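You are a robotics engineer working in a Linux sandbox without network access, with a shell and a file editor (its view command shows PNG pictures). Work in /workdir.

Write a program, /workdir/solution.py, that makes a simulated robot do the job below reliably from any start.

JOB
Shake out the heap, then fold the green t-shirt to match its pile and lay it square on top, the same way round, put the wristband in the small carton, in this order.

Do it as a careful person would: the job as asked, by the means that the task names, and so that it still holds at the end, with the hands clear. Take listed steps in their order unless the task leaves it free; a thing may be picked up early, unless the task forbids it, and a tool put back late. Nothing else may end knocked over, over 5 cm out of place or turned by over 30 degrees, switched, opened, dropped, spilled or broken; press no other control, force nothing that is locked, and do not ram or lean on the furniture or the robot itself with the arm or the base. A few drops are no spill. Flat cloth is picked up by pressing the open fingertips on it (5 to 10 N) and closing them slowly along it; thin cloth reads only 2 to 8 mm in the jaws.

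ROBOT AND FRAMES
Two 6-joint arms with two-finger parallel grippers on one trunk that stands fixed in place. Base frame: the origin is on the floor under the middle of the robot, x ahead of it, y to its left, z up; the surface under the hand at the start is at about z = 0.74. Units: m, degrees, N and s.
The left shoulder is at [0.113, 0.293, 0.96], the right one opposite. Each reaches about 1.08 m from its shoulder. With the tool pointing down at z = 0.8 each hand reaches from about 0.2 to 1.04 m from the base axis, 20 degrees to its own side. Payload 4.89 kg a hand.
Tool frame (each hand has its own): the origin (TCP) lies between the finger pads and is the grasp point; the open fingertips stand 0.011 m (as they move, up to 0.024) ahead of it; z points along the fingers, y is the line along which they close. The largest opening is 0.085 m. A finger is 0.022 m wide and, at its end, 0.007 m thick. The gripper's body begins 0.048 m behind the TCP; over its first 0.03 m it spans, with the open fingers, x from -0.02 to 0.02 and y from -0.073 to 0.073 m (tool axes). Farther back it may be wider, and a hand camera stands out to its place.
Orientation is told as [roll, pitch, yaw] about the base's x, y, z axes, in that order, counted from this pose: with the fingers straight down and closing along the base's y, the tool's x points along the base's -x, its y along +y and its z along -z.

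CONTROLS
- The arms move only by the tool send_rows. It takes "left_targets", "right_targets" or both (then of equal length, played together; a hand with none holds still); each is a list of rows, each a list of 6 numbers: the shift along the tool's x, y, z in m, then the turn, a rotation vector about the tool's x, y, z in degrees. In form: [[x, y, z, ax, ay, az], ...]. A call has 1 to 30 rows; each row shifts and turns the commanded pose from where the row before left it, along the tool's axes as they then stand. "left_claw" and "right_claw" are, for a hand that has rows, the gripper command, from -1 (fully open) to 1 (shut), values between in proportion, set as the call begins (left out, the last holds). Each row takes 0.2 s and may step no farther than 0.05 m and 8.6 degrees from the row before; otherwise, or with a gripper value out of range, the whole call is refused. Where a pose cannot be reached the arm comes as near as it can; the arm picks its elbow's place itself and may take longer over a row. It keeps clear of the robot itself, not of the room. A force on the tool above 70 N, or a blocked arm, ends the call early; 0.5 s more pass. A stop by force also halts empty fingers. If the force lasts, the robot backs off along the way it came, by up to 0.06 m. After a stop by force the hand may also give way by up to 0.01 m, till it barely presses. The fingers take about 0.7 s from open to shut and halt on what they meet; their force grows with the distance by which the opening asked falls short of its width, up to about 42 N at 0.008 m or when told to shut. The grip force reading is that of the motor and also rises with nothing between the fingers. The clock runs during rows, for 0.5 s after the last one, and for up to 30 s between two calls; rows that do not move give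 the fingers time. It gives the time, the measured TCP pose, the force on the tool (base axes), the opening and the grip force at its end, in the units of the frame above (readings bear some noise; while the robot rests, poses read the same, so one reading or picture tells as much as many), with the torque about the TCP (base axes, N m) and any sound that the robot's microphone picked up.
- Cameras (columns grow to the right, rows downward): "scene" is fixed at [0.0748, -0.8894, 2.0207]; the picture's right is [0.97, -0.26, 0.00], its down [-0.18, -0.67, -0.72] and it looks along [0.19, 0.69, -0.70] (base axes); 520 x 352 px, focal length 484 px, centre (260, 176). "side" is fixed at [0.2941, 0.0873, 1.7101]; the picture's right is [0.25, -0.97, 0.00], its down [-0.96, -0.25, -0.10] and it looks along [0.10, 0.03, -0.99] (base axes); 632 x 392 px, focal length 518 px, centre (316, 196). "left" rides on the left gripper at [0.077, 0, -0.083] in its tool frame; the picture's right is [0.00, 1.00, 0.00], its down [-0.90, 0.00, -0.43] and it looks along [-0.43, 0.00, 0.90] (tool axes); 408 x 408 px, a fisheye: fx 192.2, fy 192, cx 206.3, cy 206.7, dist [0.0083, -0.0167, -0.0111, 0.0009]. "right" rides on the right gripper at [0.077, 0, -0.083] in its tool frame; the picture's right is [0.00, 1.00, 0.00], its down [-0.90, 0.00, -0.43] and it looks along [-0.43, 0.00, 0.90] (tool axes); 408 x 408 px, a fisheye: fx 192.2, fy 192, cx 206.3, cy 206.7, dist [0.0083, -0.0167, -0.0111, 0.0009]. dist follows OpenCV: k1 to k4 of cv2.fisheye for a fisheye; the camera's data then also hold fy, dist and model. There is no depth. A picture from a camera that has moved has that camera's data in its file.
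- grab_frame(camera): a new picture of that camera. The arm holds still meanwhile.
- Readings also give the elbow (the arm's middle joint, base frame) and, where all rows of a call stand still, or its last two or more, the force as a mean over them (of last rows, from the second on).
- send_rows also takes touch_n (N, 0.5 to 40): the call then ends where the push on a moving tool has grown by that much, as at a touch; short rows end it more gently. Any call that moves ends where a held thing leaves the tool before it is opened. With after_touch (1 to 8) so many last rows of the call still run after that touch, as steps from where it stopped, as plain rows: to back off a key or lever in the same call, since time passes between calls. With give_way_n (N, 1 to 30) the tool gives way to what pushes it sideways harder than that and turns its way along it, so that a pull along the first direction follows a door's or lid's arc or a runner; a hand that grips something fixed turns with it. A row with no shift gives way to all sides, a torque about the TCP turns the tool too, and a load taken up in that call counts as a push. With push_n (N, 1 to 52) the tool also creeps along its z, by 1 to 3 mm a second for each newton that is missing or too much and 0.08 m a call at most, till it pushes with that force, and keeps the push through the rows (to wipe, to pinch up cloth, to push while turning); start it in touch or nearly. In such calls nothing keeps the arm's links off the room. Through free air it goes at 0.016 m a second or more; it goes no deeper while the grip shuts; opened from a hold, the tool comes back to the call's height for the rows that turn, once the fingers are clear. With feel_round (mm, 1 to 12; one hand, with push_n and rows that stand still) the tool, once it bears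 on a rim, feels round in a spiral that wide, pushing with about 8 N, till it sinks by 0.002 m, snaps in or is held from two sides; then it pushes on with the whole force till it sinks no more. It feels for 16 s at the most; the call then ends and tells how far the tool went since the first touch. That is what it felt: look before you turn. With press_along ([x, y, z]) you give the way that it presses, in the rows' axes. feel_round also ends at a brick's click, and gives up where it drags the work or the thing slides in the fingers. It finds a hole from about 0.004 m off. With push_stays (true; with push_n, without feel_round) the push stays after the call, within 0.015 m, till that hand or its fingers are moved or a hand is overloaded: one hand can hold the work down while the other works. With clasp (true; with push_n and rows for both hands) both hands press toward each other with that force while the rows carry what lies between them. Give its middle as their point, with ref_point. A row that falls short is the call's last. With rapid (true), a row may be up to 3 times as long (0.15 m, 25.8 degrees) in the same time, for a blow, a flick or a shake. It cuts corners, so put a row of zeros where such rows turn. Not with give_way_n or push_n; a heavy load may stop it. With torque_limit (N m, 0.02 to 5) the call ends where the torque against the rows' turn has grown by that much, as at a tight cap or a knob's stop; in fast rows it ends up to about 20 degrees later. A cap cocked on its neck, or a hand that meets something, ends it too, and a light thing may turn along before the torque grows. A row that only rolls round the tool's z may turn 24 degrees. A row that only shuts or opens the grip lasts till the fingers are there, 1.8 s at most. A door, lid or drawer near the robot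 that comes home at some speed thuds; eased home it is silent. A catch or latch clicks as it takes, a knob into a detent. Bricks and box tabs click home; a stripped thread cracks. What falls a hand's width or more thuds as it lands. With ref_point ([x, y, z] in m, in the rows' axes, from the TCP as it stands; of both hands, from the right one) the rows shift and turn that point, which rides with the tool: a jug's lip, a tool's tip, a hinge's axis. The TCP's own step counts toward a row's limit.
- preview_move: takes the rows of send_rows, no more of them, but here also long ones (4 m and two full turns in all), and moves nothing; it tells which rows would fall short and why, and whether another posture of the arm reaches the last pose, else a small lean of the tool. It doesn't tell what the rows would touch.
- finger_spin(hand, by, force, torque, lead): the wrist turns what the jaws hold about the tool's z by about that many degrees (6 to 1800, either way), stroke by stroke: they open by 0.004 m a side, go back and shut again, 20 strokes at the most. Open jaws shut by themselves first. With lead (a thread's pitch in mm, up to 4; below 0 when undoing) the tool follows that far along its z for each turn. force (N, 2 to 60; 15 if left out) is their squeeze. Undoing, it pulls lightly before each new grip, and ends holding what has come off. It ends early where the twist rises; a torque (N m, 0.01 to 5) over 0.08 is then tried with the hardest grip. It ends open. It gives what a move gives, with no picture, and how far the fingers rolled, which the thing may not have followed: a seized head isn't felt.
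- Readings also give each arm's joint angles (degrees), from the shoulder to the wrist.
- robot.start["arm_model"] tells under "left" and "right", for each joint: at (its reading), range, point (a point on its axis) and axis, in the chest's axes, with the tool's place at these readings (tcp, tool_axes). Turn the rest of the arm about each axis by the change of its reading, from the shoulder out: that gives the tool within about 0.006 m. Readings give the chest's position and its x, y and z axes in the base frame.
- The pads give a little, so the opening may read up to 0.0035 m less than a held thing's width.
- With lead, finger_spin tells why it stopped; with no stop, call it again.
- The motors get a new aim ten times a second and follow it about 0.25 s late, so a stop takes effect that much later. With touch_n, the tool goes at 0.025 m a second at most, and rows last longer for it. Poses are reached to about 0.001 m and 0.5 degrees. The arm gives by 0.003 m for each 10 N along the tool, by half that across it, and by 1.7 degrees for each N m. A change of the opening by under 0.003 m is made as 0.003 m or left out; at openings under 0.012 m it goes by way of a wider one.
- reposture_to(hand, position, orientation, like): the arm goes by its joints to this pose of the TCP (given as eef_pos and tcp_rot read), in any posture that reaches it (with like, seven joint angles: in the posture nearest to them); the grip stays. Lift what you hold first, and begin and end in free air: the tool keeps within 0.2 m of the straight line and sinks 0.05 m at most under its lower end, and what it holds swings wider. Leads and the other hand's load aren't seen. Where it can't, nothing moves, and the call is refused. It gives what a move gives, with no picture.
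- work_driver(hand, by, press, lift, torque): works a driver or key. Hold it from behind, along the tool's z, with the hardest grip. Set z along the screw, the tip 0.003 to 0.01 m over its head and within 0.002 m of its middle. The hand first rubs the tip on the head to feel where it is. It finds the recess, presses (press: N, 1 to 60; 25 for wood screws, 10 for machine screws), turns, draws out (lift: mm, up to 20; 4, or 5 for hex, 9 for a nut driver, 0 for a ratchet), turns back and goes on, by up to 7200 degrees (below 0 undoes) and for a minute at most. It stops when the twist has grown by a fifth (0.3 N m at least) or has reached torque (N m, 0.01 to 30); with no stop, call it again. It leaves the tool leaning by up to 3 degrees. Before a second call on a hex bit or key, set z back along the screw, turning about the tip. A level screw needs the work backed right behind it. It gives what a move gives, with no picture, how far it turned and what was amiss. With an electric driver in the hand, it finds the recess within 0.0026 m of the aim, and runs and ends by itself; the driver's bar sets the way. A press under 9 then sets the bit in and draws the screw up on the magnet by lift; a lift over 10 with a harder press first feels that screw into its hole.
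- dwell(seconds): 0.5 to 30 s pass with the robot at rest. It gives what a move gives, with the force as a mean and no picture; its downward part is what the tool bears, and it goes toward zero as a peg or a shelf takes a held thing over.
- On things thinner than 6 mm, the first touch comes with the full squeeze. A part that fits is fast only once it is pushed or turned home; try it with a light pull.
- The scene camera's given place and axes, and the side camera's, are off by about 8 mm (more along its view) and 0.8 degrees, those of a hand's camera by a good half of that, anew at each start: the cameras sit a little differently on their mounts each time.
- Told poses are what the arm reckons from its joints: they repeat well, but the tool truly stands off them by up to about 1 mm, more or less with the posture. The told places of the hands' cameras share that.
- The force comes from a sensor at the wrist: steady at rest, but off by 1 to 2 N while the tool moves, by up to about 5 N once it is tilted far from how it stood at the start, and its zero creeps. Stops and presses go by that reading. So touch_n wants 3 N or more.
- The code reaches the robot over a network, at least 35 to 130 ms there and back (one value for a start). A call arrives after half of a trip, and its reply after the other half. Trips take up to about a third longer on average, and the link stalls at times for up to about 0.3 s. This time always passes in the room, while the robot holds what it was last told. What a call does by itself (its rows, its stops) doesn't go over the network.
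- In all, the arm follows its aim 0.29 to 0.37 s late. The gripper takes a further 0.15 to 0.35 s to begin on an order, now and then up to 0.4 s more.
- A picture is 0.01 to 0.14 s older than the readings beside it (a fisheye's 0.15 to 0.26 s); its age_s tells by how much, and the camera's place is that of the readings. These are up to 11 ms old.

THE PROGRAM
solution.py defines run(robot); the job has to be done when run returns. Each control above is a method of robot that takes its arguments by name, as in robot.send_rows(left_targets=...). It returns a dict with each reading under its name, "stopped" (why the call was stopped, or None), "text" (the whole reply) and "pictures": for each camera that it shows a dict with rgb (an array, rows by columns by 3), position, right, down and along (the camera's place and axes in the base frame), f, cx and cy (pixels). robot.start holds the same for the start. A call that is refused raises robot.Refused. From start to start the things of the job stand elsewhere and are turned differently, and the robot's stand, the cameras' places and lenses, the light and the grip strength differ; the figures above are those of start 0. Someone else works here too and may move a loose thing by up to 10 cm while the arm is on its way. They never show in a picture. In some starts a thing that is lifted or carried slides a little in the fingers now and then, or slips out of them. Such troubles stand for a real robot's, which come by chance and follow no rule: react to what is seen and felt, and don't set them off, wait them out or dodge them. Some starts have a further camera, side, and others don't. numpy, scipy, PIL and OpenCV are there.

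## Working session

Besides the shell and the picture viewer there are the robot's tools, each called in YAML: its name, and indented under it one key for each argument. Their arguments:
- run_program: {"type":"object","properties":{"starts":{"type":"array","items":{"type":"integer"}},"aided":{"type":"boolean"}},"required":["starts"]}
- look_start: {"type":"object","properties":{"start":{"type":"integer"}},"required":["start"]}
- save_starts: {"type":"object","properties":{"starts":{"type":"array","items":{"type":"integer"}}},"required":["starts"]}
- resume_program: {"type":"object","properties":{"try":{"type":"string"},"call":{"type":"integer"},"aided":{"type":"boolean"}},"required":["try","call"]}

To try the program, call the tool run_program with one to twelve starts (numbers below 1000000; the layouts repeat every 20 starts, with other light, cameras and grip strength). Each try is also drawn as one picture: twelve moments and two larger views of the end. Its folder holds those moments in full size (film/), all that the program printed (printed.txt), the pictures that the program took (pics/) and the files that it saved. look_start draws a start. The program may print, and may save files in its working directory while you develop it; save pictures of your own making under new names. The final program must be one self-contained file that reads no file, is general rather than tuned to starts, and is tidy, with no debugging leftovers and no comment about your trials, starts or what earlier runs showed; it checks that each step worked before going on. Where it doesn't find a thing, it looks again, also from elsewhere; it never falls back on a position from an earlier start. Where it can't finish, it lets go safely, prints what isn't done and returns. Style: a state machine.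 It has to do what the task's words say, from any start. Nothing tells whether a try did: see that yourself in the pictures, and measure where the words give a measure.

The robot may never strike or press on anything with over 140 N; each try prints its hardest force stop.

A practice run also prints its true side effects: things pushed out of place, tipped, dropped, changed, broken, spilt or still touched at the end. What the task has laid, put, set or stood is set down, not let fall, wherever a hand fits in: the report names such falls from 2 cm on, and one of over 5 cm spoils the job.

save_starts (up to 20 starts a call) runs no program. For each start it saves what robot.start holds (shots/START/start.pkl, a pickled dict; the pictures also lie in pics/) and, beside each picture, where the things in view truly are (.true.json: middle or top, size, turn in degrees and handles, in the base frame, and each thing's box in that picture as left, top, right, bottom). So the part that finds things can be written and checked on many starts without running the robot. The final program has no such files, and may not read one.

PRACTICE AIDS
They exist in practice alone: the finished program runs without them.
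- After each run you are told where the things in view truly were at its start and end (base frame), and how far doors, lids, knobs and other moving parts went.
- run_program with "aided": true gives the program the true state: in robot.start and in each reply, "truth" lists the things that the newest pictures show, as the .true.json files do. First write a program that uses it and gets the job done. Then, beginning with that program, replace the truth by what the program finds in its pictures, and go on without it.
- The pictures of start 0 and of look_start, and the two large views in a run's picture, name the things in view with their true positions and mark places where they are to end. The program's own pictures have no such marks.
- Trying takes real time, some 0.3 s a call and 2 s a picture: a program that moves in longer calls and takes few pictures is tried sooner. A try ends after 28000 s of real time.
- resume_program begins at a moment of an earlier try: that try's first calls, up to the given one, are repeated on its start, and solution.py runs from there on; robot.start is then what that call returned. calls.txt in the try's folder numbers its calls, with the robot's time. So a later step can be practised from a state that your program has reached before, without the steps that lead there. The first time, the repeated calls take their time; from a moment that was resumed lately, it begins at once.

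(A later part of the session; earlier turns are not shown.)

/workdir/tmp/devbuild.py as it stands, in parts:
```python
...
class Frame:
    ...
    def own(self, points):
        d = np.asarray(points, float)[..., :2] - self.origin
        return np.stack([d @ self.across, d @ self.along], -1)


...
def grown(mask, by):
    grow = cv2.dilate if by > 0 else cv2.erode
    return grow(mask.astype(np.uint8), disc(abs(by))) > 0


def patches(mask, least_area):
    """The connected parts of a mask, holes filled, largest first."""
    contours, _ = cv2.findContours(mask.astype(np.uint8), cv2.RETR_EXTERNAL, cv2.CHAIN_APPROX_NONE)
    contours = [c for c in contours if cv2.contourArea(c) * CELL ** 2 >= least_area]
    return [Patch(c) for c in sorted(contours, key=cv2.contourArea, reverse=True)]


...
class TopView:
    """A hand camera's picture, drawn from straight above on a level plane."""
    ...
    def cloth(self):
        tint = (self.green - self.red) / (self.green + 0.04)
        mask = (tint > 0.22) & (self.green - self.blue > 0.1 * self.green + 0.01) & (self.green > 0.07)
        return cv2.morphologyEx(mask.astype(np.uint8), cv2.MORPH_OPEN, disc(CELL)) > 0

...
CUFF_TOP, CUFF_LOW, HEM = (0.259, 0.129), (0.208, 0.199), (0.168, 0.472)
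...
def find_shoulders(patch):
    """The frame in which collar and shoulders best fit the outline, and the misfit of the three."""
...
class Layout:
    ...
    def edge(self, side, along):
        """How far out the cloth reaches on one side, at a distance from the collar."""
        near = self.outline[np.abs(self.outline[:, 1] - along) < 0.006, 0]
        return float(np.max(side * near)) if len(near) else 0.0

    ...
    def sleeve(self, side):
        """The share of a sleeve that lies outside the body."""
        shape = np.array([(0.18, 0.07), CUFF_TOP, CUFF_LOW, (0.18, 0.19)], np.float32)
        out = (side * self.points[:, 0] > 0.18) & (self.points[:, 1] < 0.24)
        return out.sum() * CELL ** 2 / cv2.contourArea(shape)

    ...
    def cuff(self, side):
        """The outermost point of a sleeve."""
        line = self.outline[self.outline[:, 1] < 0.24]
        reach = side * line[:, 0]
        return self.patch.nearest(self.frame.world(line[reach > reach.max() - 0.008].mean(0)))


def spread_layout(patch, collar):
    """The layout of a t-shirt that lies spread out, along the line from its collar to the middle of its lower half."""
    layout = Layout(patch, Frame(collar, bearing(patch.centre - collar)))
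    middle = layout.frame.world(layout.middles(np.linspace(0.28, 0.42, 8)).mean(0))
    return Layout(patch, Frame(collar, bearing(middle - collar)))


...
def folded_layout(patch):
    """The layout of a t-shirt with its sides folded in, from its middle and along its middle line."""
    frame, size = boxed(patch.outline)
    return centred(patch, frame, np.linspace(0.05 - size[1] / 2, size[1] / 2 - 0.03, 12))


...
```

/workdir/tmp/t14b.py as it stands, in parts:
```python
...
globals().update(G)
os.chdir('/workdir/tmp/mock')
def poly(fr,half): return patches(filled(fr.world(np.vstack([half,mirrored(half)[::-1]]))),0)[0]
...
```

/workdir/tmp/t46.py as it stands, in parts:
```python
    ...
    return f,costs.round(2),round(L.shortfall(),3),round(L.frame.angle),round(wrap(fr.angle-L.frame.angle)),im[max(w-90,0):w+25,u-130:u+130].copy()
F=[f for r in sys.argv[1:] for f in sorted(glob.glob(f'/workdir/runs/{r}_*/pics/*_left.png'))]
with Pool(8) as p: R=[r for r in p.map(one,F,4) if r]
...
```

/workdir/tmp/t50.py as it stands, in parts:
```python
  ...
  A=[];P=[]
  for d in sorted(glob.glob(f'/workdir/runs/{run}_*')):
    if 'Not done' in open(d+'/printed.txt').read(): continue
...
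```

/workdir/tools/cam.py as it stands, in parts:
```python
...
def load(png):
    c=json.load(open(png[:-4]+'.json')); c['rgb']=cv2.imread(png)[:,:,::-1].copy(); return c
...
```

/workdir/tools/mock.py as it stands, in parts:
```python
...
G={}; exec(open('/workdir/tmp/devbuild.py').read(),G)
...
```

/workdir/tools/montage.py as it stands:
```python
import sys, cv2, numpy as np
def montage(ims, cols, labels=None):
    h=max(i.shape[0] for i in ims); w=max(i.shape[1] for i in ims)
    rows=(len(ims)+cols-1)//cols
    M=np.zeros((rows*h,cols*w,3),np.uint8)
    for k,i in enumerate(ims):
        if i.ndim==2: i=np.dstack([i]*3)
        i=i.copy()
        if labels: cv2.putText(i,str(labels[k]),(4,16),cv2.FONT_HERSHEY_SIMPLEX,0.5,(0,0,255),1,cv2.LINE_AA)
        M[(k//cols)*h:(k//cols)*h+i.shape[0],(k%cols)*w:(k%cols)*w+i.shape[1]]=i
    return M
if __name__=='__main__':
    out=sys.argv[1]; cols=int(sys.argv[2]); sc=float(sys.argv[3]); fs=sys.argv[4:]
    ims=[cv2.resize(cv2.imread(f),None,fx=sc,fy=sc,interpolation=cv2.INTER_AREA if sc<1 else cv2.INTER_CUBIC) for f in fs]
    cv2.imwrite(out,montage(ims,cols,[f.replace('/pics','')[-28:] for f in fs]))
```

run_program:
  starts: [192,193,194,195,196,197,198,199,200,201,202,203]

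```text
start 192: the program ran to its end; ended at 740 s after 394 calls; force stops 0; side effects: none; picture: runs/040_start192/film.png
truly, at the start (base frame, m): green t-shirt middle [0.475, -0.042, 0.777], its own corners (two of the hem, then the upper outer ends) [[0.487, -0.11, 0.742], [0.457, -0.065, 0.742], [0.465, 0.069, 0.741], [0.538, -0.056, 0.745]], the middle of its top edge [0.482, -0.008, 0.797], 16% lying open; wristband middle [0.349, 0.336, 0.765], turned -121.0 degrees; band carton top [0.512, 0.328, 0.744], turned -77.0 degrees; small carton middle [0.512, 0.328, 0.765], turned -77.0 degrees
truly, at the end (base frame, m): green t-shirt middle [0.399, -0.44, 0.796], its own corners (two of the hem, then the upper outer ends) [[0.484, -0.375, 0.785], [0.487, -0.485, 0.784], [0.449, -0.446, 0.792], [0.461, -0.461, 0.799]], the middle of its top edge [0.538, -0.433, 0.783], 29% lying open; wristband middle [0.512, 0.326, 0.769], turned -108.0 degrees; band carton top [0.512, 0.328, 0.744], turned -77.0 degrees; folded green t-shirt middle [0.415, -0.44, 0.771], turned -88.0 degrees; folded green t-shirt middle [0.424, -0.435, 0.75], turned -90.0 degrees
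stack: the t-shirt is not folded square
Done.

start 193: the program ran to its end; ended at 438 s after 243 calls; force stops 0; side effects: none; picture: runs/040_start193/film.png
truly, at the start (base frame, m): green t-shirt middle [0.505, 0.082, 0.777], its own corners (two of the hem, then the upper outer ends) [[0.493, 0.15, 0.742], [0.523, 0.106, 0.742], [0.515, -0.029, 0.741], [0.442, 0.096, 0.745]], the middle of its top edge [0.498, 0.048, 0.797], 16% lying open; wristband middle [0.38, 0.408, 0.765], turned -78.0 degrees; band carton top [0.533, 0.443, 0.744], turned -75.0 degrees; small carton middle [0.533, 0.443, 0.765], turned -75.0 degrees
truly, at the end (base frame, m): green t-shirt middle [0.435, -0.336, 0.797], its own corners (two of the hem, then the upper outer ends) [[0.504, -0.302, 0.788], [0.508, -0.378, 0.786], [0.493, -0.317, 0.794], [0.47, -0.318, 0.805]], the middle of its top edge [0.575, -0.362, 0.776], 29% lying open; wristband middle [0.534, 0.447, 0.769], turned -58.0 degrees; band carton top [0.533, 0.442, 0.744], turned -75.0 degrees; folded green t-shirt middle [0.447, -0.336, 0.771], turned -94.0 degrees; folded green t-shirt middle [0.456, -0.336, 0.75], turned -96.0 degrees
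Done.

start 194: the program ran to its end; ended at 350 s after 194 calls; force stops 0; side effects: none; picture: runs/040_start194/film.png
truly, at the start (base frame, m): green t-shirt middle [0.475, -0.042, 0.777], its own corners (two of the hem, then the upper outer ends) [[0.487, -0.11, 0.742], [0.457, -0.065, 0.742], [0.465, 0.069, 0.741], [0.538, -0.056, 0.745]], the middle of its top edge [0.482, -0.008, 0.797], 16% lying open; wristband middle [0.321, 0.315, 0.765], turned -97.0 degrees; band carton top [0.482, 0.329, 0.744], turned -65.0 degrees; small carton middle [0.482, 0.329, 0.765], turned -65.0 degrees
truly, at the end (base frame, m): green t-shirt middle [0.425, -0.419, 0.797], its own corners (two of the hem, then the upper outer ends) [[0.508, -0.399, 0.791], [0.5, -0.476, 0.788], [0.482, -0.434, 0.788], [0.475, -0.448, 0.803]], the middle of its top edge [0.561, -0.449, 0.78], 28% lying open; wristband middle [0.482, 0.327, 0.769], turned -73.0 degrees; band carton top [0.482, 0.329, 0.744], turned -65.0 degrees; folded green t-shirt middle [0.439, -0.42, 0.771], turned -97.0 degrees; folded green t-shirt middle [0.449, -0.424, 0.75], turned -100.0 degrees
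Done.

start 195: the program ran to its end; ended at 285 s after 164 calls; force stops 0; side effects: none; picture: runs/040_start195/film.png
truly, at the start (base frame, m): green t-shirt middle [0.424, -0.02, 0.775], its own corners (two of the hem, then the upper outer ends) [[0.343, -0.015, 0.742], [0.419, 0.003, 0.741], [0.441, -0.118, 0.741], [0.363, 0.053, 0.743]], the middle of its top edge [0.515, -0.073, 0.741], 17% lying open; wristband middle [0.335, 0.302, 0.765], turned -119.0 degrees; band carton top [0.47, 0.353, 0.744], turned -71.0 degrees; small carton middle [0.47, 0.353, 0.765], turned -71.0 degrees
truly, at the end (base frame, m): green t-shirt middle [0.355, -0.425, 0.796], its own corners (two of the hem, then the upper outer ends) [[0.455, -0.399, 0.792], [0.428, -0.481, 0.785], [0.41, -0.41, 0.794], [0.414, -0.369, 0.794]], the middle of its top edge [0.486, -0.436, 0.778], 29% lying open; wristband middle [0.47, 0.352, 0.769], turned -99.0 degrees; band carton top [0.47, 0.353, 0.744], turned -71.0 degrees; folded green t-shirt middle [0.365, -0.432, 0.771], turned -95.0 degrees; folded green t-shirt middle [0.374, -0.434, 0.75], turned -98.0 degrees
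Done.

start 196: the program ran to its end; ended at 474 s after 254 calls; force stops 0; side effects: none; picture: runs/040_start196/film.png
truly, at the start (base frame, m): green t-shirt middle [0.474, -0.02, 0.775], its own corners (two of the hem, then the upper outer ends) [[0.393, -0.015, 0.742], [0.469, 0.003, 0.741], [0.491, -0.118, 0.741], [0.413, 0.053, 0.743]], the middle of its top edge [0.565, -0.073, 0.741], 17% lying open; wristband middle [0.319, 0.338, 0.765], turned -73.0 degrees; band carton top [0.495, 0.312, 0.744], turned -104.0 degrees; small carton middle [0.495, 0.312, 0.765], turned -104.0 degrees
truly, at the end (base frame, m): green t-shirt middle [0.409, -0.437, 0.798], its own corners (two of the hem, then the upper outer ends) [[0.478, -0.375, 0.784], [0.489, -0.473, 0.787], [0.46, -0.434, 0.788], [0.478, -0.443, 0.803]], the middle of its top edge [0.54, -0.4, 0.778], 28% lying open; wristband middle [0.495, 0.315, 0.769], turned -87.0 degrees; band carton top [0.495, 0.312, 0.744], turned -104.0 degrees; folded green t-shirt middle [0.419, -0.432, 0.771], turned -74.0 degrees; folded green t-shirt middle [0.429, -0.419, 0.75], turned -76.0 degrees
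spread: it slipped out of the fingers
Done.

start 197: the program ran to its end; ended at 296 s after 173 calls; force stops 0; side effects: none; picture: runs/040_start197/film.png
truly, at the start (base frame, m): green t-shirt middle [0.406, -0.04, 0.775], its own corners (two of the hem, then the upper outer ends) [[0.487, -0.044, 0.742], [0.411, -0.063, 0.741], [0.389, 0.058, 0.741], [0.467, -0.113, 0.743]], the middle of its top edge [0.315, 0.013, 0.741], 17% lying open; wristband middle [0.319, 0.274, 0.765], turned -84.0 degrees; band carton top [0.432, 0.293, 0.744], turned -81.0 degrees; small carton middle [0.432, 0.293, 0.765], turned -81.0 degrees
truly, at the end (base frame, m): green t-shirt middle [0.346, -0.429, 0.797], its own corners (two of the hem, then the upper outer ends) [[0.425, -0.342, 0.791], [0.427, -0.497, 0.783], [0.371, -0.454, 0.812], [0.386, -0.409, 0.797]], the middle of its top edge [0.476, -0.441, 0.778], 30% lying open; wristband middle [0.432, 0.292, 0.769], turned -75.0 degrees; band carton top [0.432, 0.293, 0.744], turned -81.0 degrees; folded green t-shirt middle [0.35, -0.429, 0.771], turned -87.0 degrees; folded green t-shirt middle [0.361, -0.423, 0.75], turned -89.0 degrees
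Done.

start 198: the program ran to its end; ended at 266 s after 151 calls; force stops 0; side effects: none; picture: runs/040_start198/film.png
truly, at the start (base frame, m): green t-shirt middle [0.455, -0.018, 0.777], its own corners (two of the hem, then the upper outer ends) [[0.443, 0.05, 0.742], [0.473, 0.005, 0.742], [0.465, -0.129, 0.741], [0.392, -0.004, 0.745]], the middle of its top edge [0.448, -0.052, 0.797], 16% lying open; wristband middle [0.335, 0.325, 0.765], turned -90.0 degrees; band carton top [0.461, 0.324, 0.744], turned -105.0 degrees; small carton middle [0.461, 0.324, 0.765], turned -105.0 degrees
truly, at the end (base frame, m): green t-shirt middle [0.409, -0.428, 0.797], its own corners (two of the hem, then the upper outer ends) [[0.471, -0.38, 0.79], [0.5, -0.47, 0.794], [0.436, -0.43, 0.786], [0.456, -0.422, 0.81]], the middle of its top edge [0.544, -0.439, 0.772], 29% lying open; wristband middle [0.464, 0.333, 0.769], turned -115.0 degrees; band carton top [0.461, 0.324, 0.744], turned -105.0 degrees; folded green t-shirt middle [0.416, -0.423, 0.771], turned -89.0 degrees; folded green t-shirt middle [0.428, -0.418, 0.75], turned -90.0 degrees
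take_band: the wristband was missed
Done.

start 199: the program ran to its end; ended at 241 s after 140 calls; force stops 0; side effects: none; picture: runs/040_start199/film.png
truly, at the start (base frame, m): green t-shirt middle [0.474, -0.02, 0.775], its own corners (two of the hem, then the upper outer ends) [[0.393, -0.015, 0.742], [0.469, 0.003, 0.741], [0.491, -0.118, 0.741], [0.413, 0.053, 0.743]], the middle of its top edge [0.565, -0.073, 0.741], 17% lying open; wristband middle [0.317, 0.274, 0.765], turned -70.0 degrees; band carton top [0.472, 0.297, 0.744], turned -125.0 degrees; small carton middle [0.472, 0.297, 0.765], turned -125.0 degrees
truly, at the end (base frame, m): green t-shirt middle [0.418, -0.462, 0.797], its own corners (two of the hem, then the upper outer ends) [[0.511, -0.441, 0.793], [0.499, -0.504, 0.801], [0.457, -0.494, 0.804], [0.451, -0.464, 0.814]], the middle of its top edge [0.544, -0.487, 0.783], 28% lying open; wristband middle [0.473, 0.299, 0.769], turned -107.0 degrees; band carton top [0.472, 0.297, 0.744], turned -125.0 degrees; folded green t-shirt middle [0.432, -0.463, 0.771], turned -96.0 degrees; folded green t-shirt middle [0.441, -0.465, 0.75], turned -98.0 degrees
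Done.

start 200: the program ran to its end; ended at 252 s after 147 calls; force stops 0; side effects: none; picture: runs/040_start200/film.png
truly, at the start (base frame, m): green t-shirt middle [0.455, -0.018, 0.777], its own corners (two of the hem, then the upper outer ends) [[0.443, 0.05, 0.742], [0.473, 0.005, 0.742], [0.465, -0.129, 0.741], [0.392, -0.004, 0.745]], the middle of its top edge [0.448, -0.052, 0.797], 16% lying open; wristband middle [0.353, 0.311, 0.765], turned -90.0 degrees; band carton top [0.466, 0.366, 0.744], turned -90.0 degrees; small carton middle [0.466, 0.366, 0.765], turned -90.0 degrees
truly, at the end (base frame, m): green t-shirt middle [0.437, -0.456, 0.795], its own corners (two of the hem, then the upper outer ends) [[0.532, -0.399, 0.788], [0.511, -0.533, 0.79], [0.497, -0.452, 0.794], [0.496, -0.489, 0.807]], the middle of its top edge [0.565, -0.487, 0.78], 30% lying open; wristband middle [0.465, 0.368, 0.769], turned -89.0 degrees; band carton top [0.466, 0.366, 0.744], turned -90.0 degrees; folded green t-shirt middle [0.445, -0.455, 0.771], turned -98.0 degrees; folded green t-shirt middle [0.455, -0.459, 0.75], turned -101.0 degrees
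Done.

start 201: the program ran to its end; ended at 245 s after 140 calls; force stops 0; side effects: none; picture: runs/040_start201/film.png
truly, at the start (base frame, m): green t-shirt middle [0.455, -0.018, 0.777], its own corners (two of the hem, then the upper outer ends) [[0.443, 0.05, 0.742], [0.473, 0.006, 0.742], [0.465, -0.129, 0.741], [0.392, -0.004, 0.745]], the middle of its top edge [0.448, -0.052, 0.797], 16% lying open; wristband middle [0.364, 0.278, 0.765], turned -113.0 degrees; band carton top [0.516, 0.342, 0.744], turned -110.0 degrees; small carton middle [0.516, 0.342, 0.765], turned -110.0 degrees
truly, at the end (base frame, m): green t-shirt middle [0.415, -0.433, 0.796], its own corners (two of the hem, then the upper outer ends) [[0.464, -0.368, 0.789], [0.512, -0.471, 0.791], [0.467, -0.393, 0.793], [0.472, -0.415, 0.794]], the middle of its top edge [0.552, -0.409, 0.774], 30% lying open; wristband middle [0.516, 0.343, 0.769], turned -132.0 degrees; band carton top [0.516, 0.341, 0.744], turned -110.0 degrees; folded green t-shirt middle [0.425, -0.429, 0.771], turned -75.0 degrees; folded green t-shirt middle [0.435, -0.416, 0.75], turned -78.0 degrees
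Done.

start 202: the program ran to its end; ended at 206 s after 122 calls; force stops 0; side effects: none; picture: runs/040_start202/film.png
truly, at the start (base frame, m): green t-shirt middle [0.505, -0.018, 0.777], its own corners (two of the hem, then the upper outer ends) [[0.493, 0.05, 0.742], [0.523, 0.006, 0.742], [0.515, -0.129, 0.741], [0.442, -0.004, 0.745]], the middle of its top edge [0.498, -0.052, 0.797], 16% lying open; wristband middle [0.443, 0.319, 0.765], turned -102.0 degrees; band carton top [0.557, 0.324, 0.744], turned -104.0 degrees; small carton middle [0.557, 0.324, 0.765], turned -104.0 degrees
truly, at the end (base frame, m): green t-shirt middle [0.462, -0.448, 0.797], its own corners (two of the hem, then the upper outer ends) [[0.542, -0.382, 0.787], [0.539, -0.49, 0.793], [0.514, -0.431, 0.796], [0.513, -0.46, 0.805]], the middle of its top edge [0.595, -0.425, 0.781], 30% lying open; wristband middle [0.557, 0.324, 0.769], turned -116.0 degrees; band carton top [0.557, 0.324, 0.744], turned -104.0 degrees; folded green t-shirt middle [0.474, -0.447, 0.771], turned -81.0 degrees; folded green t-shirt middle [0.486, -0.435, 0.75], turned -83.0 degrees
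Done.

start 203: the program ran to its end; ended at 439 s after 243 calls; force stops 0; side effects: none; picture: runs/040_start203/film.png
truly, at the start (base frame, m): green t-shirt middle [0.475, -0.042, 0.777], its own corners (two of the hem, then the upper outer ends) [[0.487, -0.11, 0.742], [0.457, -0.065, 0.742], [0.465, 0.069, 0.741], [0.538, -0.056, 0.745]], the middle of its top edge [0.482, -0.008, 0.797], 16% lying open; wristband middle [0.331, 0.339, 0.765], turned -94.0 degrees; band carton top [0.493, 0.296, 0.744], turned -70.0 degrees; small carton middle [0.493, 0.296, 0.765], turned -70.0 degrees
truly, at the end (base frame, m): green t-shirt middle [0.368, -0.435, 0.796], its own corners (two of the hem, then the upper outer ends) [[0.466, -0.402, 0.797], [0.452, -0.47, 0.798], [0.428, -0.419, 0.805], [0.381, -0.412, 0.796]], the middle of its top edge [0.495, -0.428, 0.783], 28% lying open; wristband middle [0.492, 0.296, 0.769], turned -74.0 degrees; band carton top [0.493, 0.296, 0.744], turned -70.0 degrees; folded green t-shirt middle [0.392, -0.433, 0.771], turned -90.0 degrees; folded green t-shirt middle [0.401, -0.43, 0.75], turned -93.0 degrees
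take_band: the wristband was missed
Done.
```

```bash
cd /workdir; cp solution.py tmp/final_040.py; rm -rf tmp/src_040; cp -r src tmp/src_040; python tmp/t49.py 040; python tmp/t50.py 040; python tmp/t40.py 040
```

```text
[0, 7, [18, 9]] 203 [12  2  2  4] [ 1 -9  0 13]
[5, 6, [12, 10]] 200 [3 6 9 2] [ 1  4  7 -5]
[21, 4, [12, 12]] 192x [4 4 2 2] [-10  -7  -9 -22]
[0, 4, [5, 11]] 192 [2 9 4 1] [-4  7 -2  3]
[0, 4, [10, 4]] 194 [8 6 1 6] [-6  5 -6  4]
[0, 3, [5, 12]] 193 [1 7 7 3] [-7 10 -1  2]
[0, 3, [12, 6]] 195 [6 7 2 1] [ 4  7 -6  0]
[2, 3, [10, 10]] 197 [5 9 2 7] [7 9 3 2]
[0, 3, [4, 9]] 198 [ 1 11  4  2] [-8  7  6  2]
[0, 3, [6, 20]] 201 [ 5  6 11  4] [-5 10 10  5]
[0, 2, [3, 7]] 196 [2 8 5 3] [-6  9 -2  0]
[0, 2, [6, 5]] 199 [4 7 4 2] [-5 -4 -3 -2]
[6, 1, [8, 7]] 202 [ 2 11  3  3] [-1 10  0  1]
040 mid [-2.  -2.1  0.3  2.2  0.  -1.3 -2.1  0.8  0.1 -3.6 -0.2  0.2] -0.6 
    near [ 0.5  1.6  1.   0.2  1.5  1.2  0.3 -0.8  1.4  2.1 -0.4  2. ] 0.9
[[101.  98.  98.  99. 100. 101. 102. 104. 104. 102.]
 [ 98.  99. 101. 103. 103. 104. 104. 105. 106. 106.]]
040_start192 usual [-6. -3. -6.  3.] farthest [-4.  7. -2.  3.] size [203. 244.] print [  9. -28.] creases 0
040_start193 usual [-8.  3. -8. -2.] farthest [-7. 10. -1.  2.] size [199. 245.] print [  1. -25.] creases 0
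040_start194 usual [-14.  -1.  -7.  -2.] farthest [-6.  5. -6.  4.] size [193. 241.] print [ -5. -30.] creases 0
040_start195 usual [-2. -0. -8. -1.] farthest [ 4.  7. -6. -0.] size [205. 243.] print [  5. -25.] creases 0
040_start196 usual [-8.  1. -7. -3.] farthest [-6.  9. -2.  0.] size [200. 243.] print [ 10. -23.] creases 0
040_start197 usual [ 2.  1.  1. -4.] farthest [7. 9. 3. 2.] size [218. 240.] print [ -2. -12.] creases 2
040_start198 usual [-9. -4.  3.  0.] farthest [-8.  7.  6.  2.] size [208. 241.] print [ -3. -29.] creases 0
040_start199 usual [ -9. -11.  -7.  -4.] farthest [-5. -4. -3. -2.] size [199. 229.] print [ -9. -31.] creases 0
040_start200 usual [-2. -2. -2. -7.] farthest [ 1.  4.  7. -5.] size [211. 235.] print [ -1. -25.] creases 5
040_start201 usual [-10.   4.  -1.   1.] farthest [-5. 10. 10.  5.] size [204. 250.] print [  2. -25.] creases 0
040_start202 usual [-3. -1. -3. -1.] farthest [-1. 10.  0.  1.] size [208. 242.] print [  4. -23.] creases 6
040_start203 usual [-10. -11.  -2.   9.] farthest [ 1. -9.  0. 13.] size [202. 242.] print [ -2. -40.] creases 0
```

View /workdir/tmp/m.png

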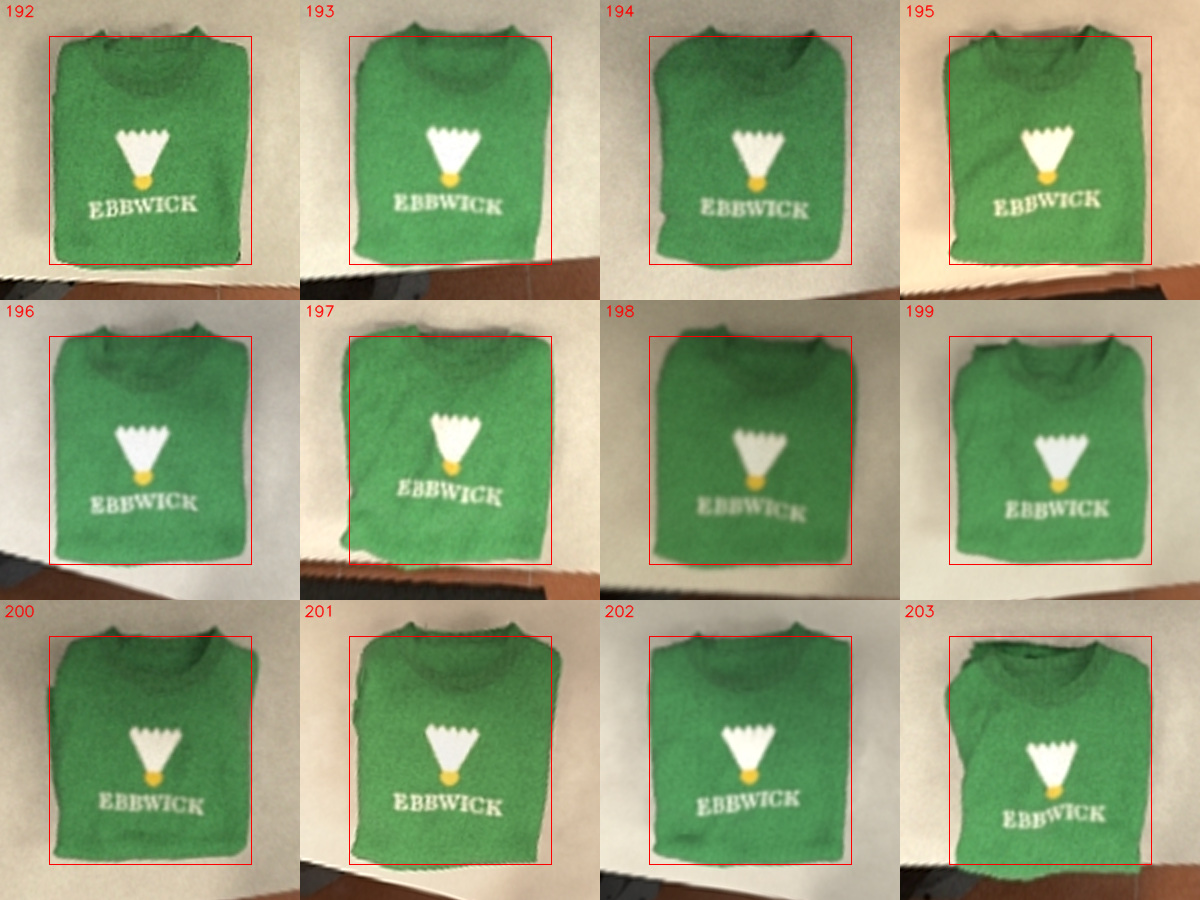

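View /workdir/runs/040_start203/film.png

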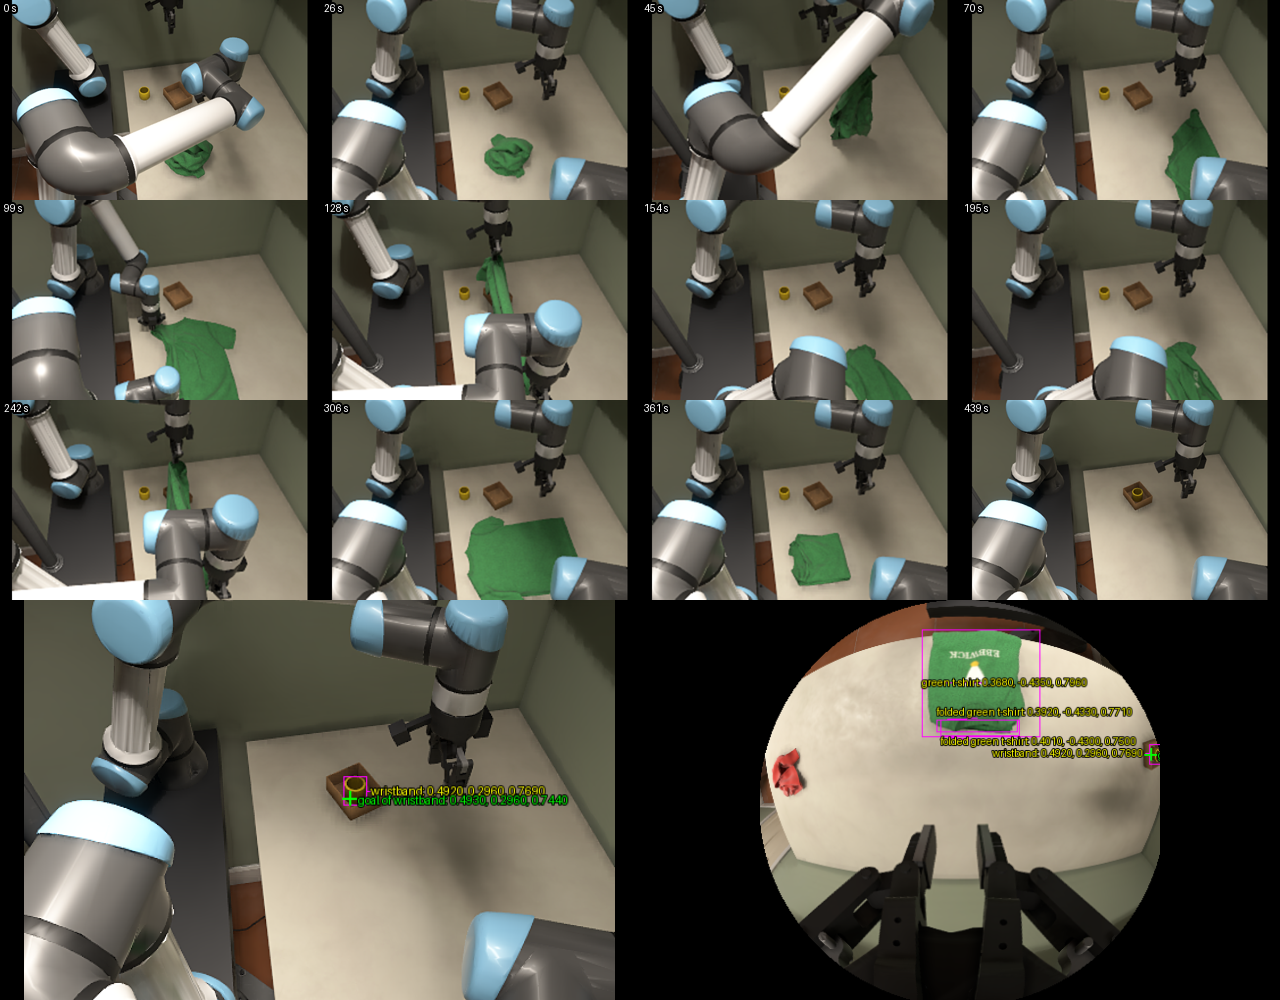

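```bash
cd /workdir; for s in 198 203; do echo == $s; tail -32 runs/040_start$s/calls.txt | cut -c1-220; ls runs/040_start$s/pics | grep png | tail -14 | tr '\n' ' '; done; ls runs/040_start203 runs/040_start203/film
```

```text
== 198
120 218.9 s grab_frame
121 220.9 s send_rows
122 222.0 s dwell
123 222.1 s grab_frame
124 223.3 s send_rows
125 226.0 s send_rows
126 228.1 s send_rows
127 229.7 s send_rows
128 232.2 s send_rows
129 234.4 s send_rows
130 235.5 s dwell
131 235.6 s grab_frame
132 235.8 s grab_frame
133 237.5 s send_rows
134 238.6 s dwell
135 238.8 s grab_frame
136 241.0 s send_rows
137 243.7 s send_rows
138 245.8 s send_rows
139 248.0 s send_rows
140 250.3 s send_rows
141 251.4 s dwell
142 251.5 s grab_frame
143 253.1 s send_rows
144 257.3 s send_rows
145 258.6 s send_rows
146 260.1 s send_rows
147 261.6 s send_rows
148 262.8 s dwell
149 262.9 s grab_frame
150 263.0 s grab_frame
151 265.6 s send_rows
117_left.png 118_left.png 129_right.png 132_right.png 143_right.png 146_left.png 147_left.png 151_left.png 160_left.png 161_left.png 164_left.png 172_left.png 180_left.png 181_left.png == 203
212 392.0 s grab_frame
213 394.1 s send_rows
214 395.1 s dwell
215 395.2 s grab_frame
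216 396.4 s send_rows
217 399.1 s send_rows
218 401.4 s send_rows
219 403.2 s send_rows
220 406.9 s send_rows
221 408.2 s send_rows
222 409.3 s dwell
223 409.4 s grab_frame
224 409.4 s grab_frame
225 411.2 s send_rows
226 412.3 s dwell
227 412.4 s grab_frame
228 413.6 s send_rows
229 416.3 s send_rows
230 418.5 s send_rows
231 420.0 s send_rows
232 423.7 s send_rows
233 424.8 s dwell
234 424.8 s grab_frame
235 426.4 s send_rows
236 431.1 s send_rows
237 432.4 s send_rows
238 433.8 s send_rows
239 435.3 s send_rows
240 436.4 s dwell
241 436.4 s grab_frame
242 436.5 s grab_frame
243 439.2 s send_rows
222_left.png 223_left.png 233_right.png 236_right.png 246_right.png 249_left.png 250_left.png 253_left.png 262_left.png 263_left.png 266_left.png 274_left.png 281_left.png 282_left.png runs/040_start203:
calls.txt
film
film.png
pics
printed.txt
solution.py

runs/040_start203/film:
00_0s.png
01_26s.png
02_45s.png
03_70s.png
04_99s.png
05_128s.png
06_154s.png
07_195s.png
08_242s.png
09_306s.png
10_361s.png
11_439s.png
```

```bash
cd /workdir; python - <<'EOF'
import sys,cv2; sys.path.insert(0,'tools')
from montage import montage
ims=[];lab=[]
for s,ps in ((198,(147,151,161,164)),(203,(250,253,263,266))):
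    for p in ps:
        ims.append(cv2.imread(f'runs/040_start{s}/pics/{p}_left.png')); lab.append(f'{s} {p}')
cv2.imwrite('tmp/m.png',montage(ims,4,lab))
EOF
```

```text
(no output)
```

View /workdir/tmp/m.png

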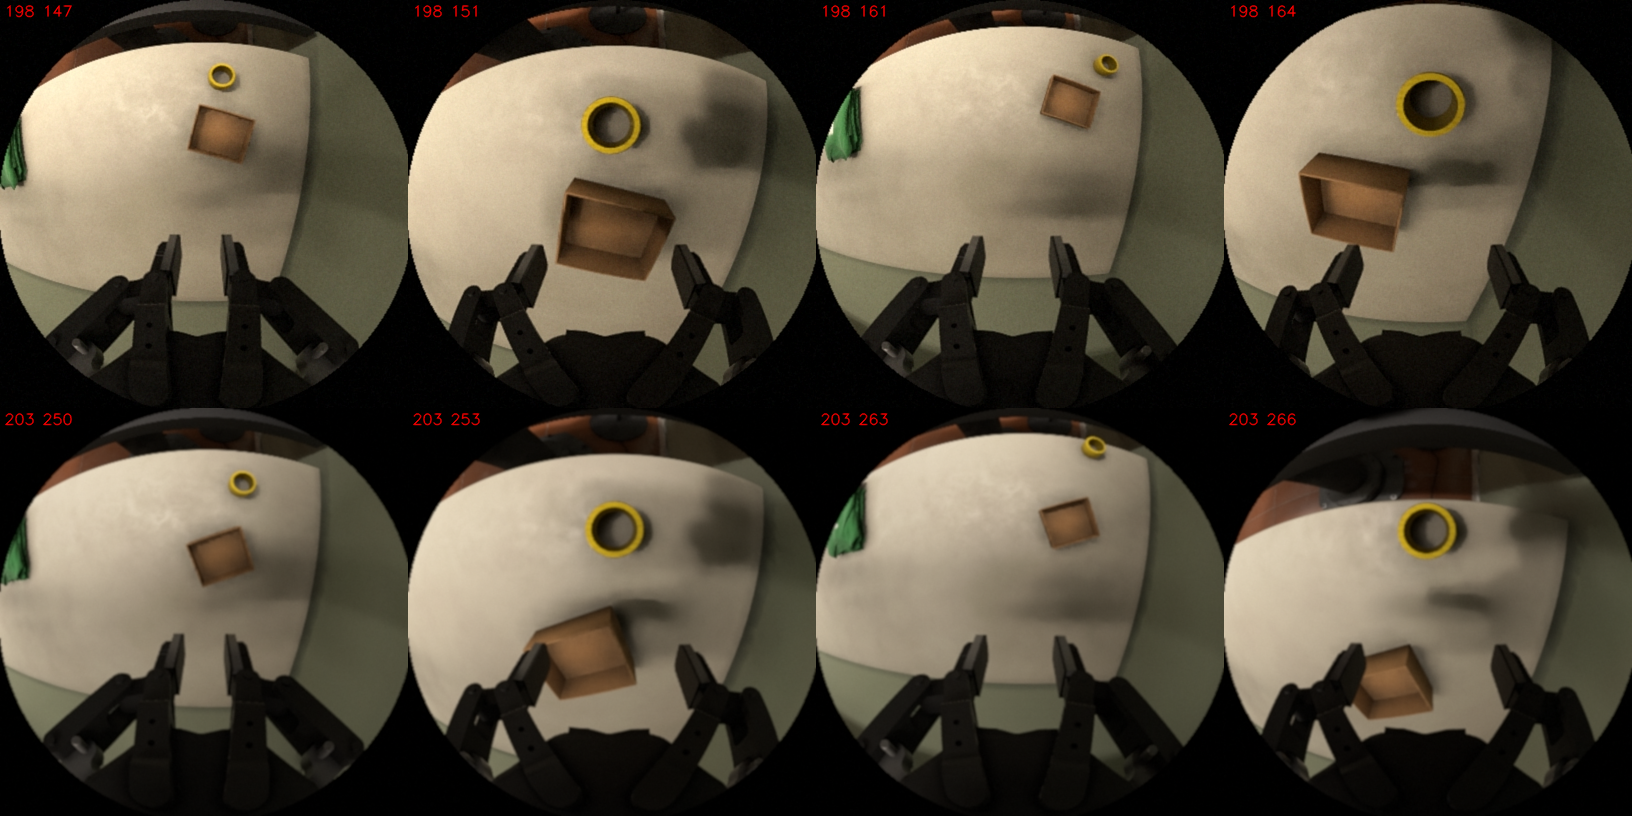

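```bash
cd /workdir; cat tmp/t41.py; ls runs/040_start203/pics | grep png | tr '\n' ' '; echo; ls runs/040_start197/pics | grep png | tr '\n' ' '; python tmp/t41.py 040_start203 270 390 right
```

```text
# all hand pictures of a try, top-down
import sys,os,glob; sys.path.insert(0,'/workdir/tools')
from mock import *
from montage import montage
globals().update(G)
d=glob.glob('/workdir/runs/'+sys.argv[1])[0]; ims=[];lab=[]
T=[l.split()[1] for l in open(d+'/calls.txt') if 'grab_frame' in l]
P=[f for f in sorted(glob.glob(d+'/pics/*.png')) if '/000_' not in f]
lo,hi=(float(sys.argv[2]),float(sys.argv[3])) if len(sys.argv)>3 else (0,1e9)
skip=sys.argv[4] if len(sys.argv)>4 else 'zzz'
for t,f in zip(T,P):
    if not lo<=float(t)<=hi or skip in f: continue
    c=load(f); v=TopView(c,0.745); im=np.clip(v.colour[:,:,::-1]*200,0,255).astype('u1')
    u=int(np.clip(to_cell(np.array(c['position'][:2]))[0],160,600)); ims.append(cv2.resize(im[140:490,u-160:u+160],None,fx=0.62,fy=0.62,interpolation=cv2.INTER_AREA)); lab.append(t+f.split('_')[-1][0])
cv2.imwrite('/workdir/tmp/'+(sys.argv[5] if len(sys.argv)>5 else 'm.png'),montage(ims,7,lab))
000_left.png 000_right.png 000_scene.png 000_side.png 003_left.png 004_right.png 005_left.png 006_right.png 010_right.png 016_left.png 020_left.png 021_right.png 024_left.png 025_right.png 029_left.png 030_right.png 031_left.png 045_left.png 060_right.png 061_left.png 081_right.png 082_left.png 091_left.png 103_right.png 104_left.png 113_left.png 126_right.png 127_left.png 136_left.png 150_right.png 151_left.png 159_left.png 171_right.png 172_left.png 186_right.png 187_left.png 201_right.png 202_left.png 212_left.png 222_left.png 223_left.png 233_right.png 236_right.png 246_right.png 249_left.png 250_left.png 253_left.png 262_left.png 263_left.png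 266_left.png 274_left.png 281_left.png 282_left.png 
000_left.png 000_right.png 000_scene.png 000_side.png 003_left.png 004_right.png 005_left.png 006_right.png 010_right.png 016_left.png 020_left.png 021_right.png 025_left.png 026_right.png 029_left.png 030_right.png 031_left.png 040_left.png 045_right.png 046_left.png 055_left.png 070_right.png 071_left.png 080_left.png 093_right.png 094_left.png 103_left.png 118_right.png 119_left.png 133_right.png 134_left.png 145_left.png 155_left.png 156_left.png 167_right.png 170_right.png 180_right.png 184_left.png 185_left.png 188_left.png 196_left.png 203_left.png 204_left.png 
```

View /workdir/tmp/m.png

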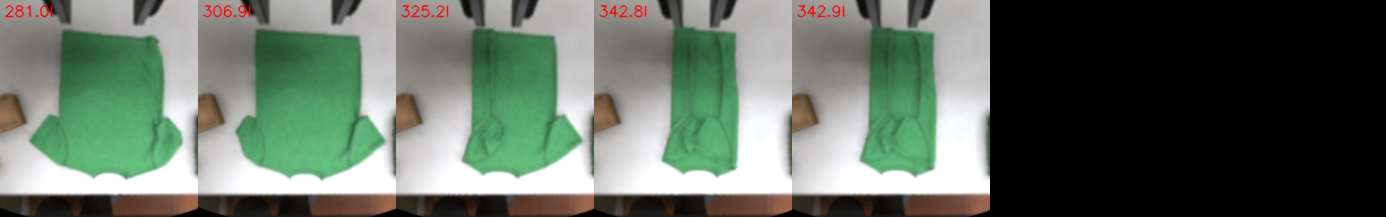

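```bash
cd /workdir; cat > tmp/t51.py <<'EOF'
# sleeve shares at the moment of folding against the flare of the creases
import sys,os,glob; sys.path.insert(0,'/workdir/tools')
from mock import *
from montage import montage
globals().update(G); G['say']=lambda *a:None
os.chdir('/workdir/tmp/mock')
rows=[]; allwide=[]
for run in sys.argv[1:]:
  for d in sorted(glob.glob(f'/workdir/runs/{run}_*')):
    P=[f for f in sorted(glob.glob(d+'/pics/*_left.png')) if '/000_' not in f]
    S=[]
    for f in P:
        c=load(f)
        if abs(c['position'][2]-1.233)>0.02: S.append(None); continue
        v=TopView(c,0.743); ps=[p for p in patches(grown(grown(v.cloth(),-0.004),0.004),0.008) if p.centre[1]>-0.25]
        S.append(ps[0] if ps else None)
    for i,s in enumerate(S):
        if s is None or s.area<0.14: continue
        fr,costs,_=find_shoulders(s); L=spread_layout(s,fr.origin)
        halves=np.array([[L.edge(side,a) for side in (1,-1)] for a in (0.24,0.34,0.44)])
        wide=abs(L.frame.angle)<20 and np.abs(halves-HEM[0]).max()<0.02 and halves.sum(1).min()>0.315
        if not wide: continue
        sl=[L.sleeve(1),L.sleeve(-1)]; allwide.append(sl)
        if i+2<len(S) and S[i+1] is not None and S[i+2] is not None and 0.11<S[i+1].area<0.145 and S[i+2].area<0.112:
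            st=folded_layout(S[i+2]); y0=st.outline[:,1].min()
            fl=[max(st.edge(sd,y0+a) for a in np.arange(0.03,0.1,0.01))-np.mean([st.edge(sd,y0+a) for a in np.arange(0.16,0.24,0.01)]) for sd in (1,-1)]
            cf=[L.frame.own(L.cuff(sd)) for sd in (1,-1)]
            rows.append((d[-3:],sl,fl,cf))
import pickle; pickle.dump((rows,allwide),open('/workdir/tmp/t51.pkl','wb'))
for k in (0,1):
    print('side',k)
    for r in sorted(rows,key=lambda r:r[1][k]): print(' ',r[0],round(r[1][k],2),round(1000*r[2][k]),(1000*r[3][k]).round())
print(np.sort(np.min(allwide,1)).round(2))
EOF
timeout 550 python tmp/t51.py 035 036 038 039 040 > tmp/t51.txt; paste <(sed -n '/side 0/,/side 1/p' tmp/t51.txt) <(sed -n '/side 1/,/^\[/p' tmp/t51.txt) | cut -c1-100; sed -n '/^\[/,$p' tmp/t51.txt
```

```text
side 0	side 1
  175 0.66 18 [225. 127.]	  192 0.59 27 [-219.  132.]
  179 0.66 17 [218. 157.]	  163 0.78 6 [-229.  130.]
  191 0.7 10 [216. 163.]	  170 0.81 5 [-229.  149.]
  253 0.7 11 [216. 145.]	  170 0.83 5 [-244.  118.]
  203 0.74 24 [226. 143.]	  199 0.83 6 [-226.  142.]
  187 0.76 13 [219. 134.]	  162 0.85 2 [-228.  139.]
  168 0.77 15 [221. 137.]	  191 0.9 13 [-245.  118.]
  165 0.8 6 [213. 127.]	  177 0.92 11 [-229.  165.]
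  237 0.94 9 [246. 141.]	  188 0.92 1 [-238.  125.]
  183 0.95 9 [248. 129.]	  179 0.97 8 [-229.  122.]
  163 0.95 13 [236. 119.]	  160 0.99 10 [-244.  131.]
  193 0.97 9 [236. 141.]	  192 1.02 8 [-253.  134.]
  185 0.98 10 [248. 124.]	  203 1.04 -1 [-252.  128.]
  162 1.0 11 [249. 127.]	  232 1.04 4 [-252.  132.]
  179 1.0 7 [248. 128.]	  196 1.04 7 [-258.  138.]
  161 1.01 11 [252. 118.]	  189 1.04 7 [-228.  146.]
  172 1.02 11 [248. 124.]	  163 1.05 1 [-246.  128.]
  190 1.02 16 [249. 126.]	  187 1.05 6 [-243.  134.]
  199 1.04 10 [251. 146.]	  173 1.09 7 [-253.  134.]
  173 1.16 5 [258. 129.]	  171 1.1 0 [-251.  144.]
  202 1.16 2 [255. 143.]	  166 1.11 8 [-256.  122.]
  187 1.16 9 [256. 137.]	  187 1.11 3 [-256.  125.]
  195 1.17 7 [250. 117.]	  179 1.16 8 [-259.  102.]
  180 1.17 9 [262. 112.]	  175 1.18 8 [-259.  125.]
  164 1.18 5 [260. 109.]	  200 1.19 5 [-259.  126.]
  198 1.19 10 [256. 122.]	  173 1.2 14 [-260.  135.]
  279 1.2 8 [246. 131.]	  253 1.2 11 [-264.  102.]
  177 1.2 19 [239. 136.]	  195 1.21 6 [-259.  113.]
  162 1.21 10 [262. 111.]	  161 1.23 9 [-262.  123.]
  232 1.21 10 [260. 144.]	  172 1.24 5 [-257.  126.]
  171 1.21 8 [255. 122.]	  162 1.25 5 [-262.  137.]
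  170 1.23 15 [263. 106.]	  202 1.25 5 [-262.  121.]
  165 1.23 8 [261. 111.]	  185 1.28 2 [-255.  125.]
  173 1.23 8 [263. 115.]	  161 1.28 3 [-262.  138.]
  170 1.23 7 [262. 119.]	  165 1.29 5 [-264.  129.]
  232 1.24 9 [260. 113.]	  167 1.29 6 [-262.  126.]
  160 1.24 9 [254. 127.]	  184 1.3 3 [-265.  133.]
  184 1.24 10 [263. 118.]	  181 1.3 8 [-264.  133.]
  169 1.25 5 [256. 138.]	  180 1.31 1 [-265.  135.]
  161 1.25 10 [263. 111.]	  182 1.33 8 [-264.  127.]
  200 1.27 10 [261. 112.]	  169 1.34 11 [-269.  122.]
  188 1.29 11 [260. 139.]	  232 1.37 7 [-265.  114.]
  181 1.32 7 [264. 117.]	  198 1.39 4 [-271.  139.]
  201 1.34 8 [265. 114.]	  176 1.39 6 [-268.  127.]
  192 1.35 14 [270. 113.]	  164 1.4 4 [-266.  140.]
  194 1.37 9 [267. 110.]	  237 1.4 5 [-265.  117.]
  192 1.4 10 [268. 125.]	  183 1.42 6 [-271.  127.]
  196 1.41 6 [271. 118.]	  232 1.45 6 [-265.  134.]
  166 1.43 9 [274. 111.]	  168 1.45 8 [-269.  134.]
  160 1.44 10 [268. 122.]	  201 1.46 5 [-270.  141.]
  232 1.47 4 [265. 135.]	  165 1.46 3 [-271.  127.]
  167 1.5 9 [274. 117.]	  279 1.48 5 [-271.  119.]
  182 1.52 10 [272. 116.]	  193 1.49 8 [-274.  134.]
  189 1.52 10 [273. 118.]	  194 1.49 6 [-273.  125.]
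  176 1.55 6 [276. 113.]	  160 1.52 7 [-272.  137.]
  163 1.57 7 [276. 121.]	  190 1.55 6 [-271.  123.]
side 1	[0.1  0.12 0.16 0.18 0.3  0.35 0.4  0.41 0.42 0.43 0.44 0.45 0.59 0.65
[0.1  0.12 0.16 0.18 0.3  0.35 0.4  0.41 0.42 0.43 0.44 0.45 0.59 0.65
 0.66 0.66 0.7  0.7  0.74 0.75 0.76 0.77 0.78 0.78 0.8  0.81 0.83 0.83
 0.85 0.86 0.88 0.89 0.89 0.92 0.92 0.93 0.94 0.95 0.95 0.95 0.95 0.95
 0.96 0.97 0.98 0.98 0.99 1.   1.01 1.02 1.02 1.02 1.02 1.04 1.04 1.04
 1.05 1.06 1.07 1.08 1.09 1.1  1.11 1.13 1.13 1.16 1.16 1.17 1.17 1.18
 1.18 1.19 1.19 1.2  1.2  1.21 1.23 1.23 1.24 1.24 1.25 1.28 1.29 1.3
 1.33 1.34 1.36 1.37 1.37 1.39 1.44]
```

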